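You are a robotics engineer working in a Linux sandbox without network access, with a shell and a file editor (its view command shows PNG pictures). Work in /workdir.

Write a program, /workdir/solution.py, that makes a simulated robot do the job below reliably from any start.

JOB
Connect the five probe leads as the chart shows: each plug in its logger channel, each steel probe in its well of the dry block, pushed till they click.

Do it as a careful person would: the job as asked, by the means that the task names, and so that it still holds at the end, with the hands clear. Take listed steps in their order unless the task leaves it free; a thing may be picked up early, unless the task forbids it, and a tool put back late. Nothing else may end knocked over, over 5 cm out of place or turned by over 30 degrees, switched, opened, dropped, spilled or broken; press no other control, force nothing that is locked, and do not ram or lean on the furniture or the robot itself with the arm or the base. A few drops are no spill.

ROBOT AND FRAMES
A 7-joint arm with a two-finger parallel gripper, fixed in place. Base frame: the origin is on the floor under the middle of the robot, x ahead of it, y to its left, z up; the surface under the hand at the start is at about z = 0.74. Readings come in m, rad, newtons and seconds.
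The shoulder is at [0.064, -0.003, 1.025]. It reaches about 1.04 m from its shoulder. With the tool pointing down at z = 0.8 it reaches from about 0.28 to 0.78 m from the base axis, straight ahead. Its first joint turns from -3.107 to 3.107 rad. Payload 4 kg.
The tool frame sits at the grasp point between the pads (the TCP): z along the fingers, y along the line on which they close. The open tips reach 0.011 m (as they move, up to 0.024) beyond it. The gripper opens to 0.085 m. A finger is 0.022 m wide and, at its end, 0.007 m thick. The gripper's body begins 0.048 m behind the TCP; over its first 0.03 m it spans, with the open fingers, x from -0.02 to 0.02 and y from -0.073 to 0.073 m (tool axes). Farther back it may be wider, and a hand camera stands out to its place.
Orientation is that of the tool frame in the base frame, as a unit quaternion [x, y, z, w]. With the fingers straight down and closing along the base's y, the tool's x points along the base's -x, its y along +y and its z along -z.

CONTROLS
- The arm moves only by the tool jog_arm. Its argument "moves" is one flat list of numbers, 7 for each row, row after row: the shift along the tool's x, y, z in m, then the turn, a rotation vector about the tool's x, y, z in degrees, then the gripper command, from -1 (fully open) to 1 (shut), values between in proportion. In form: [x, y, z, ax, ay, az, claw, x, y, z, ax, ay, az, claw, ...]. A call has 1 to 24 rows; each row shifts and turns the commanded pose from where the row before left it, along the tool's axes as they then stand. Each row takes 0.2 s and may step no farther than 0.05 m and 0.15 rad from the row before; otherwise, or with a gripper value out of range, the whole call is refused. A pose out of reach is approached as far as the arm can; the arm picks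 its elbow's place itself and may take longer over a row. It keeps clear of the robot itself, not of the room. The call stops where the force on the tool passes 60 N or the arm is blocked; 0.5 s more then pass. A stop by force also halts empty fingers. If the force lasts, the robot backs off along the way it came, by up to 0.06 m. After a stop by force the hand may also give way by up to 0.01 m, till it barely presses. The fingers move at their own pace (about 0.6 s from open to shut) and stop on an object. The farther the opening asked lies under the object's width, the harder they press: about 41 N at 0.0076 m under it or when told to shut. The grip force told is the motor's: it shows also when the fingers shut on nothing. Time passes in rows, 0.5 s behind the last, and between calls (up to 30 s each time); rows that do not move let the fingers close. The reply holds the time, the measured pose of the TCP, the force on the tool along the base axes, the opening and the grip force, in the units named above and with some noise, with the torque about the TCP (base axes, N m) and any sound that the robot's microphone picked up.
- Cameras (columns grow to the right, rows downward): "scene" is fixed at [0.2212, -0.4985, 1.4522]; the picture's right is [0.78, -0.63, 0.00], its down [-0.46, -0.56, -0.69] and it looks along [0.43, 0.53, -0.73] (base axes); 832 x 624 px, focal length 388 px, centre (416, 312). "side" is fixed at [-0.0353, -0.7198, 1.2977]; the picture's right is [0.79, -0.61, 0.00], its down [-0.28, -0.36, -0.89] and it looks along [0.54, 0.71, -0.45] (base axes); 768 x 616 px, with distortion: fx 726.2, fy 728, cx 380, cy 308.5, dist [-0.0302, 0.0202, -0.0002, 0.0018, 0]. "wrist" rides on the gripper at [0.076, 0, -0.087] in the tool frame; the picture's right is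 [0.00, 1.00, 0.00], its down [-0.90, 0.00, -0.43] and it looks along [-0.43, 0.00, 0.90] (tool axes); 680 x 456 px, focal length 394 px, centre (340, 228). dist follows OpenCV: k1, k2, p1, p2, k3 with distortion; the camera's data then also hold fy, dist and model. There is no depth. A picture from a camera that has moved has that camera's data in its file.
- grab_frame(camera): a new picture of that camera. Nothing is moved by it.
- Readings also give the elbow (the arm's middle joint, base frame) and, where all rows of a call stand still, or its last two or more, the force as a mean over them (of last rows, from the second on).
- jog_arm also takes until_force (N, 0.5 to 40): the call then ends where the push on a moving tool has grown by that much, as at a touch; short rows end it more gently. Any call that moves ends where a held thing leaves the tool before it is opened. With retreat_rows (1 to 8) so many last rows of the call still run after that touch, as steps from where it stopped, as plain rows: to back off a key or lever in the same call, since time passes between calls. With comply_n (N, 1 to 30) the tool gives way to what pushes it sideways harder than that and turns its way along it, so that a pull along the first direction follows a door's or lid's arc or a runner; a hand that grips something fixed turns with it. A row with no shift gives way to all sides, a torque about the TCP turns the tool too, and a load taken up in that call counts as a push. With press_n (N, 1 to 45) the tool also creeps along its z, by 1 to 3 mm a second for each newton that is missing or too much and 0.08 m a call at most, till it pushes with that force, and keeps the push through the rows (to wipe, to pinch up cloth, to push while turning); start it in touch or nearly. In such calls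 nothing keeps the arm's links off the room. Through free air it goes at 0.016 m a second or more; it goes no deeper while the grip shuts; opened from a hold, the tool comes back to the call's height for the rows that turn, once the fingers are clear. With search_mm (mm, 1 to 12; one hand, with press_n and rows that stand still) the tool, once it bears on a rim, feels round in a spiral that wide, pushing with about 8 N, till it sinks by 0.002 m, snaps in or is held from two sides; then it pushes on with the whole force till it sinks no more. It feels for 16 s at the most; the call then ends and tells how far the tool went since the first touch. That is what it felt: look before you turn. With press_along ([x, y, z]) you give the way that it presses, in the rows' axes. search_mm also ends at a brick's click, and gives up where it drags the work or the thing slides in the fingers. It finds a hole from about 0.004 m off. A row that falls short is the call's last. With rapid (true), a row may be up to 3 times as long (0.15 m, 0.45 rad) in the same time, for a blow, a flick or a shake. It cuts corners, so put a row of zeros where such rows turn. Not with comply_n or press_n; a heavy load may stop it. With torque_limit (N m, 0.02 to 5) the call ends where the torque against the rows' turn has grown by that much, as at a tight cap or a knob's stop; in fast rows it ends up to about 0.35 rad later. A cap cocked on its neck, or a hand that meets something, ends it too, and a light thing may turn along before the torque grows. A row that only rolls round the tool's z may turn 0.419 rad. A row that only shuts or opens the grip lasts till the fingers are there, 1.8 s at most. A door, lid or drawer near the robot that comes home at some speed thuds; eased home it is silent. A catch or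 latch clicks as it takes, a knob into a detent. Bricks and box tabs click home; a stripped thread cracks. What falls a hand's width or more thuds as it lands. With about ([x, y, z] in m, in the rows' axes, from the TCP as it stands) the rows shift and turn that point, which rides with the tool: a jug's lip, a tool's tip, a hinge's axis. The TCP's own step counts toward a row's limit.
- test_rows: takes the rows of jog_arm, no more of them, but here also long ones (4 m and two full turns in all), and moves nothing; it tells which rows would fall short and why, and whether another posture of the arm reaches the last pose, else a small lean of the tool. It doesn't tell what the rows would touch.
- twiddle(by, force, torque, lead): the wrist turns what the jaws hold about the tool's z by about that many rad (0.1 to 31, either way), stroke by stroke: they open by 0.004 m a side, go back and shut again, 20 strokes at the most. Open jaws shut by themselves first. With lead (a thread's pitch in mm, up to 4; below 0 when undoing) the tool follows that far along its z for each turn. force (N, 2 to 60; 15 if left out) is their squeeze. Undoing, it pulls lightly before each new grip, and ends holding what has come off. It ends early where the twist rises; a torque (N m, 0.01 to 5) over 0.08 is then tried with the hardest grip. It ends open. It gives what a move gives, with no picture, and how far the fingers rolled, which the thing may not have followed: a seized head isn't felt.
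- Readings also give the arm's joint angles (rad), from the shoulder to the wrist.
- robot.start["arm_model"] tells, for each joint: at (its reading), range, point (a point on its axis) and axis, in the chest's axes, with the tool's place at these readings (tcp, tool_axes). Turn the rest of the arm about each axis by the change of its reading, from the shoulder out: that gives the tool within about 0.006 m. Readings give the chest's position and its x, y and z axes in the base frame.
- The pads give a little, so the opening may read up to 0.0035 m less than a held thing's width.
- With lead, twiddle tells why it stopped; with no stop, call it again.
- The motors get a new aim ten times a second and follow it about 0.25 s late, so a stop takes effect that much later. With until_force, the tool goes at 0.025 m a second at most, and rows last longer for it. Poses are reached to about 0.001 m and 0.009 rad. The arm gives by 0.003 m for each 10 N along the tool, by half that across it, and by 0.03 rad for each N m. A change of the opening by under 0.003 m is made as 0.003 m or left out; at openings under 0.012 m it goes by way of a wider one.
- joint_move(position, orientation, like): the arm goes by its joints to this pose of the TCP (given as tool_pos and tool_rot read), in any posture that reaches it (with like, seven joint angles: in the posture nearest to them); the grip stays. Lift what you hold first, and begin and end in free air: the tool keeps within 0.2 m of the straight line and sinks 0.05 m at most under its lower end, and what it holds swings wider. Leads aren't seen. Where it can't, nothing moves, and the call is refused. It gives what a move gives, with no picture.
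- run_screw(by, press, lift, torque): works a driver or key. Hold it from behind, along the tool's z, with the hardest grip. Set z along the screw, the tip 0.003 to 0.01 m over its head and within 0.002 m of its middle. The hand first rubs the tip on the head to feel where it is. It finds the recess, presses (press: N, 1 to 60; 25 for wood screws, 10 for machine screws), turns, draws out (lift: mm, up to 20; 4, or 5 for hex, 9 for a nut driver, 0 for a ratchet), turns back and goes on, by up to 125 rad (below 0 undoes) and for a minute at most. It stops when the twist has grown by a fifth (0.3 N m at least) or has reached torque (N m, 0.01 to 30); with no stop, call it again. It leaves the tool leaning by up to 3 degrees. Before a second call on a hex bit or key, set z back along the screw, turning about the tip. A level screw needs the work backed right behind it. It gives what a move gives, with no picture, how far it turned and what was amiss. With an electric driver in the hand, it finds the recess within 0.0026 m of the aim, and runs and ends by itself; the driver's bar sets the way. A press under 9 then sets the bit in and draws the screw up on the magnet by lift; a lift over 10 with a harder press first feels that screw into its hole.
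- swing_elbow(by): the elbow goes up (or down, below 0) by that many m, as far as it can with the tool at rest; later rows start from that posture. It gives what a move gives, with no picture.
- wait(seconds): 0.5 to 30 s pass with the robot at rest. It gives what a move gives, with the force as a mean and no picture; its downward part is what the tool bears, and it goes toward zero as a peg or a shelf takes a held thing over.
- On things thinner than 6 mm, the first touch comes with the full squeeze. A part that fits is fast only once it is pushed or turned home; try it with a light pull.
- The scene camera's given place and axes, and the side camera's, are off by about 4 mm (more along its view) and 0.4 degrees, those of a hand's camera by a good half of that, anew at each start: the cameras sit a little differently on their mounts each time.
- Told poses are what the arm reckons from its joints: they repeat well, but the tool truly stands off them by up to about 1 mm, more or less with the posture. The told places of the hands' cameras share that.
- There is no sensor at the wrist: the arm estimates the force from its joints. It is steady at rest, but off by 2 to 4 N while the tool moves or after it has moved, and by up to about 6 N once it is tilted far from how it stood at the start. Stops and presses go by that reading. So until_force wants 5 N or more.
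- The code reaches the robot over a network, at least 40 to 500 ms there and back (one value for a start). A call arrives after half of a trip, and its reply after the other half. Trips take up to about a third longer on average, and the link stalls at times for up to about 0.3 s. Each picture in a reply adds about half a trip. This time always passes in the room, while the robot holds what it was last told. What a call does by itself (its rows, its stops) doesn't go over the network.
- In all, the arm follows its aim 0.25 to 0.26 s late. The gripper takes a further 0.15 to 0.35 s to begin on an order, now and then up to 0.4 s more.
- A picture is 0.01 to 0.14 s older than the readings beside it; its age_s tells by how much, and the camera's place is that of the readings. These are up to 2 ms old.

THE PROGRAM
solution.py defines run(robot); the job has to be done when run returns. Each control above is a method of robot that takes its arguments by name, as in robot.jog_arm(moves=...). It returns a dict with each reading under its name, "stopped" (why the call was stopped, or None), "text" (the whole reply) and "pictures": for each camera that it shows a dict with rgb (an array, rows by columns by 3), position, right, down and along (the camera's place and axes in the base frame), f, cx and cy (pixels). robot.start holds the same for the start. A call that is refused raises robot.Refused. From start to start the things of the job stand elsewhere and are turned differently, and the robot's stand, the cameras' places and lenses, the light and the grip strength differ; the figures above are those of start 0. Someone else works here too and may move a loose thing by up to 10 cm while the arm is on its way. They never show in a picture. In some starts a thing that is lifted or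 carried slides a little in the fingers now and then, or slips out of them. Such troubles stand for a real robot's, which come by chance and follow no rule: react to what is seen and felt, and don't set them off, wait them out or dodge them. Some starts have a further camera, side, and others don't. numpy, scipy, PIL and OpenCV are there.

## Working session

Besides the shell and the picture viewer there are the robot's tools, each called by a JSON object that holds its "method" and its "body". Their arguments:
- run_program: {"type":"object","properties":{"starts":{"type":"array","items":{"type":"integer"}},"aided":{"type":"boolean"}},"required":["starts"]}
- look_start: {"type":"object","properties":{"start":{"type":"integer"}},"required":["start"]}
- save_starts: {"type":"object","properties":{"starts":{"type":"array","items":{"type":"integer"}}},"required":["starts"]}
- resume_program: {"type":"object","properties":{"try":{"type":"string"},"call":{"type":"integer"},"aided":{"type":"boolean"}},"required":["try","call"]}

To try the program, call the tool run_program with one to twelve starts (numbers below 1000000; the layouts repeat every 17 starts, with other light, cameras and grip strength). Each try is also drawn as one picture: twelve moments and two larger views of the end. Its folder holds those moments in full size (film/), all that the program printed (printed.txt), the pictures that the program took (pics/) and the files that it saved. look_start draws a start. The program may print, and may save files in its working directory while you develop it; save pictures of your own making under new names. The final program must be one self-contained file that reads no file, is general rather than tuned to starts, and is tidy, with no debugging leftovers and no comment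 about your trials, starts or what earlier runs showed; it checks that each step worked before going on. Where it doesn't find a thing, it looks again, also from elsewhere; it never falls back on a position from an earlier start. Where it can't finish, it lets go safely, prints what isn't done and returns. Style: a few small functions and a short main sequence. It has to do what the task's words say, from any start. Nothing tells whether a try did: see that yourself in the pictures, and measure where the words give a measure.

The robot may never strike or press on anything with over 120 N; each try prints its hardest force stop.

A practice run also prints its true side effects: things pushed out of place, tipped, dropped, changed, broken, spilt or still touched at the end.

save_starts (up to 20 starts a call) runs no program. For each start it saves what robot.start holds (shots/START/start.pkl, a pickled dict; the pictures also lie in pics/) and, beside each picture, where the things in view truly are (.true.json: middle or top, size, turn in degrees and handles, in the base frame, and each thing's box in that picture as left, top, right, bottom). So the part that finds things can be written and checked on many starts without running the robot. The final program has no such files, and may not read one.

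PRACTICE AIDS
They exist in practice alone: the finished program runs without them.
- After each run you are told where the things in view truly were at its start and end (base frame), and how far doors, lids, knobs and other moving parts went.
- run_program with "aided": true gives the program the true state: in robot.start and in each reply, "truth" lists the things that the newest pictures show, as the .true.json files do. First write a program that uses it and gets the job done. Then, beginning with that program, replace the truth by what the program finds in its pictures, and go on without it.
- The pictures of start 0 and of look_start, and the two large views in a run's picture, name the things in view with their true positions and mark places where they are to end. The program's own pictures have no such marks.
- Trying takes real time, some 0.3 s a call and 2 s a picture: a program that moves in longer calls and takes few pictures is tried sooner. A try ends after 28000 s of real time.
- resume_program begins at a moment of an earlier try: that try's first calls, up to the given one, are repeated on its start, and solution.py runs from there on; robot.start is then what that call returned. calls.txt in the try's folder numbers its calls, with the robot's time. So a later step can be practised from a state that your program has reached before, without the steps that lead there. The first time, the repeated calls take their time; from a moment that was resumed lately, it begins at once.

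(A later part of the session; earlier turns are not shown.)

View /workdir/v/a.png

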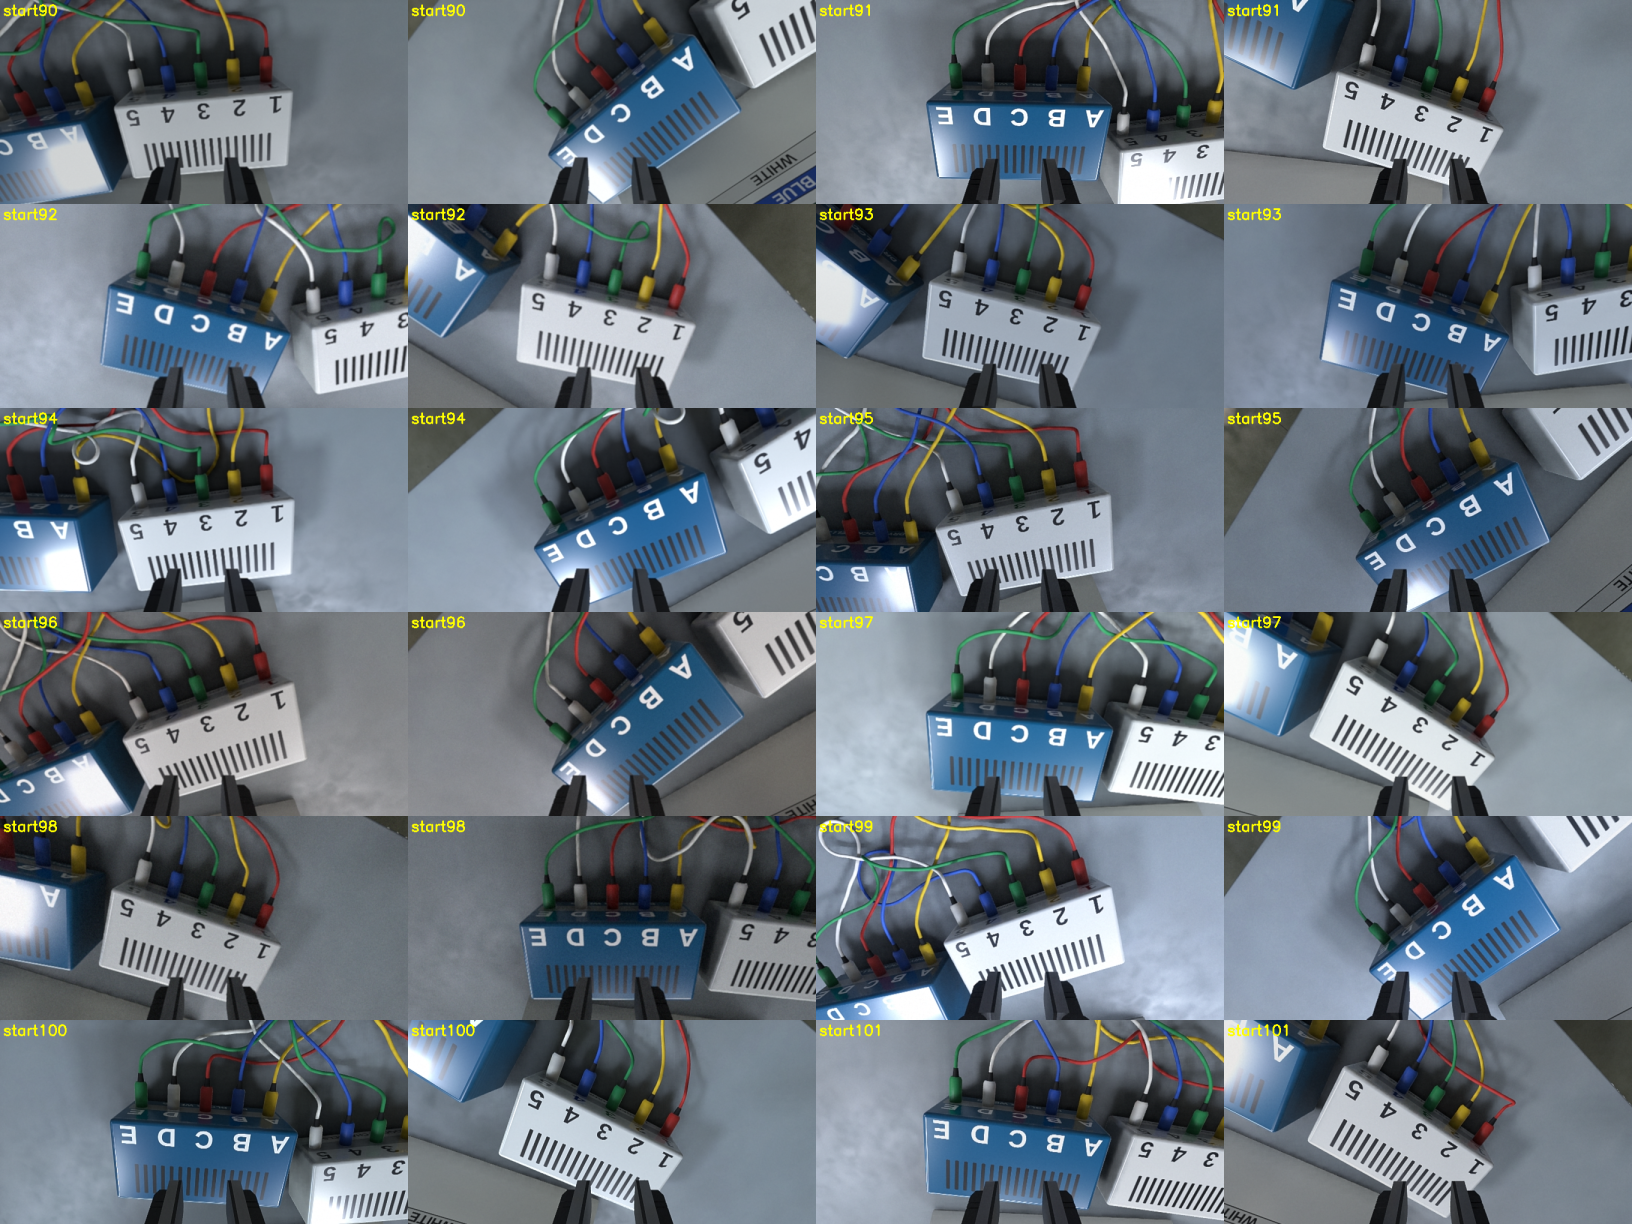

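View /workdir/v/b.png

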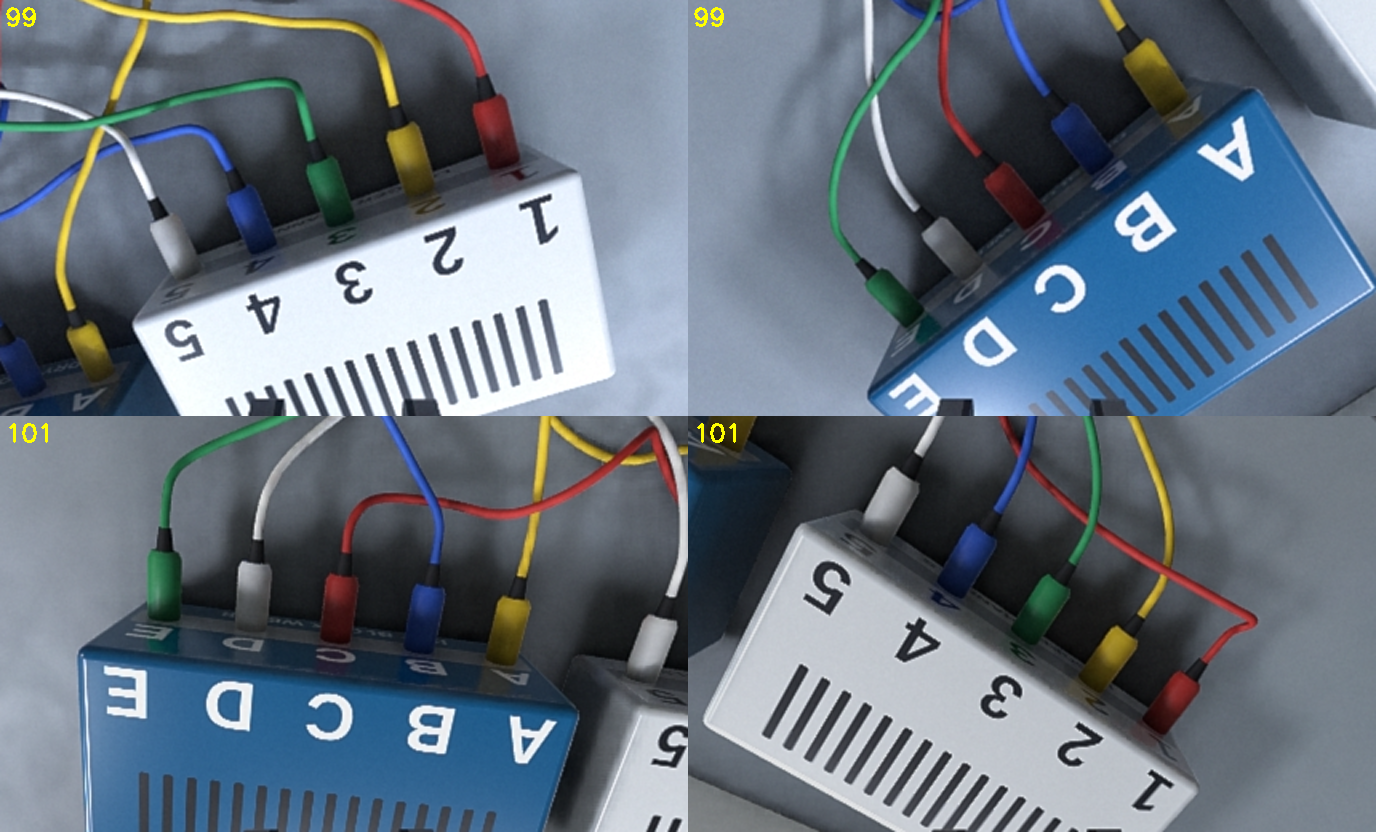

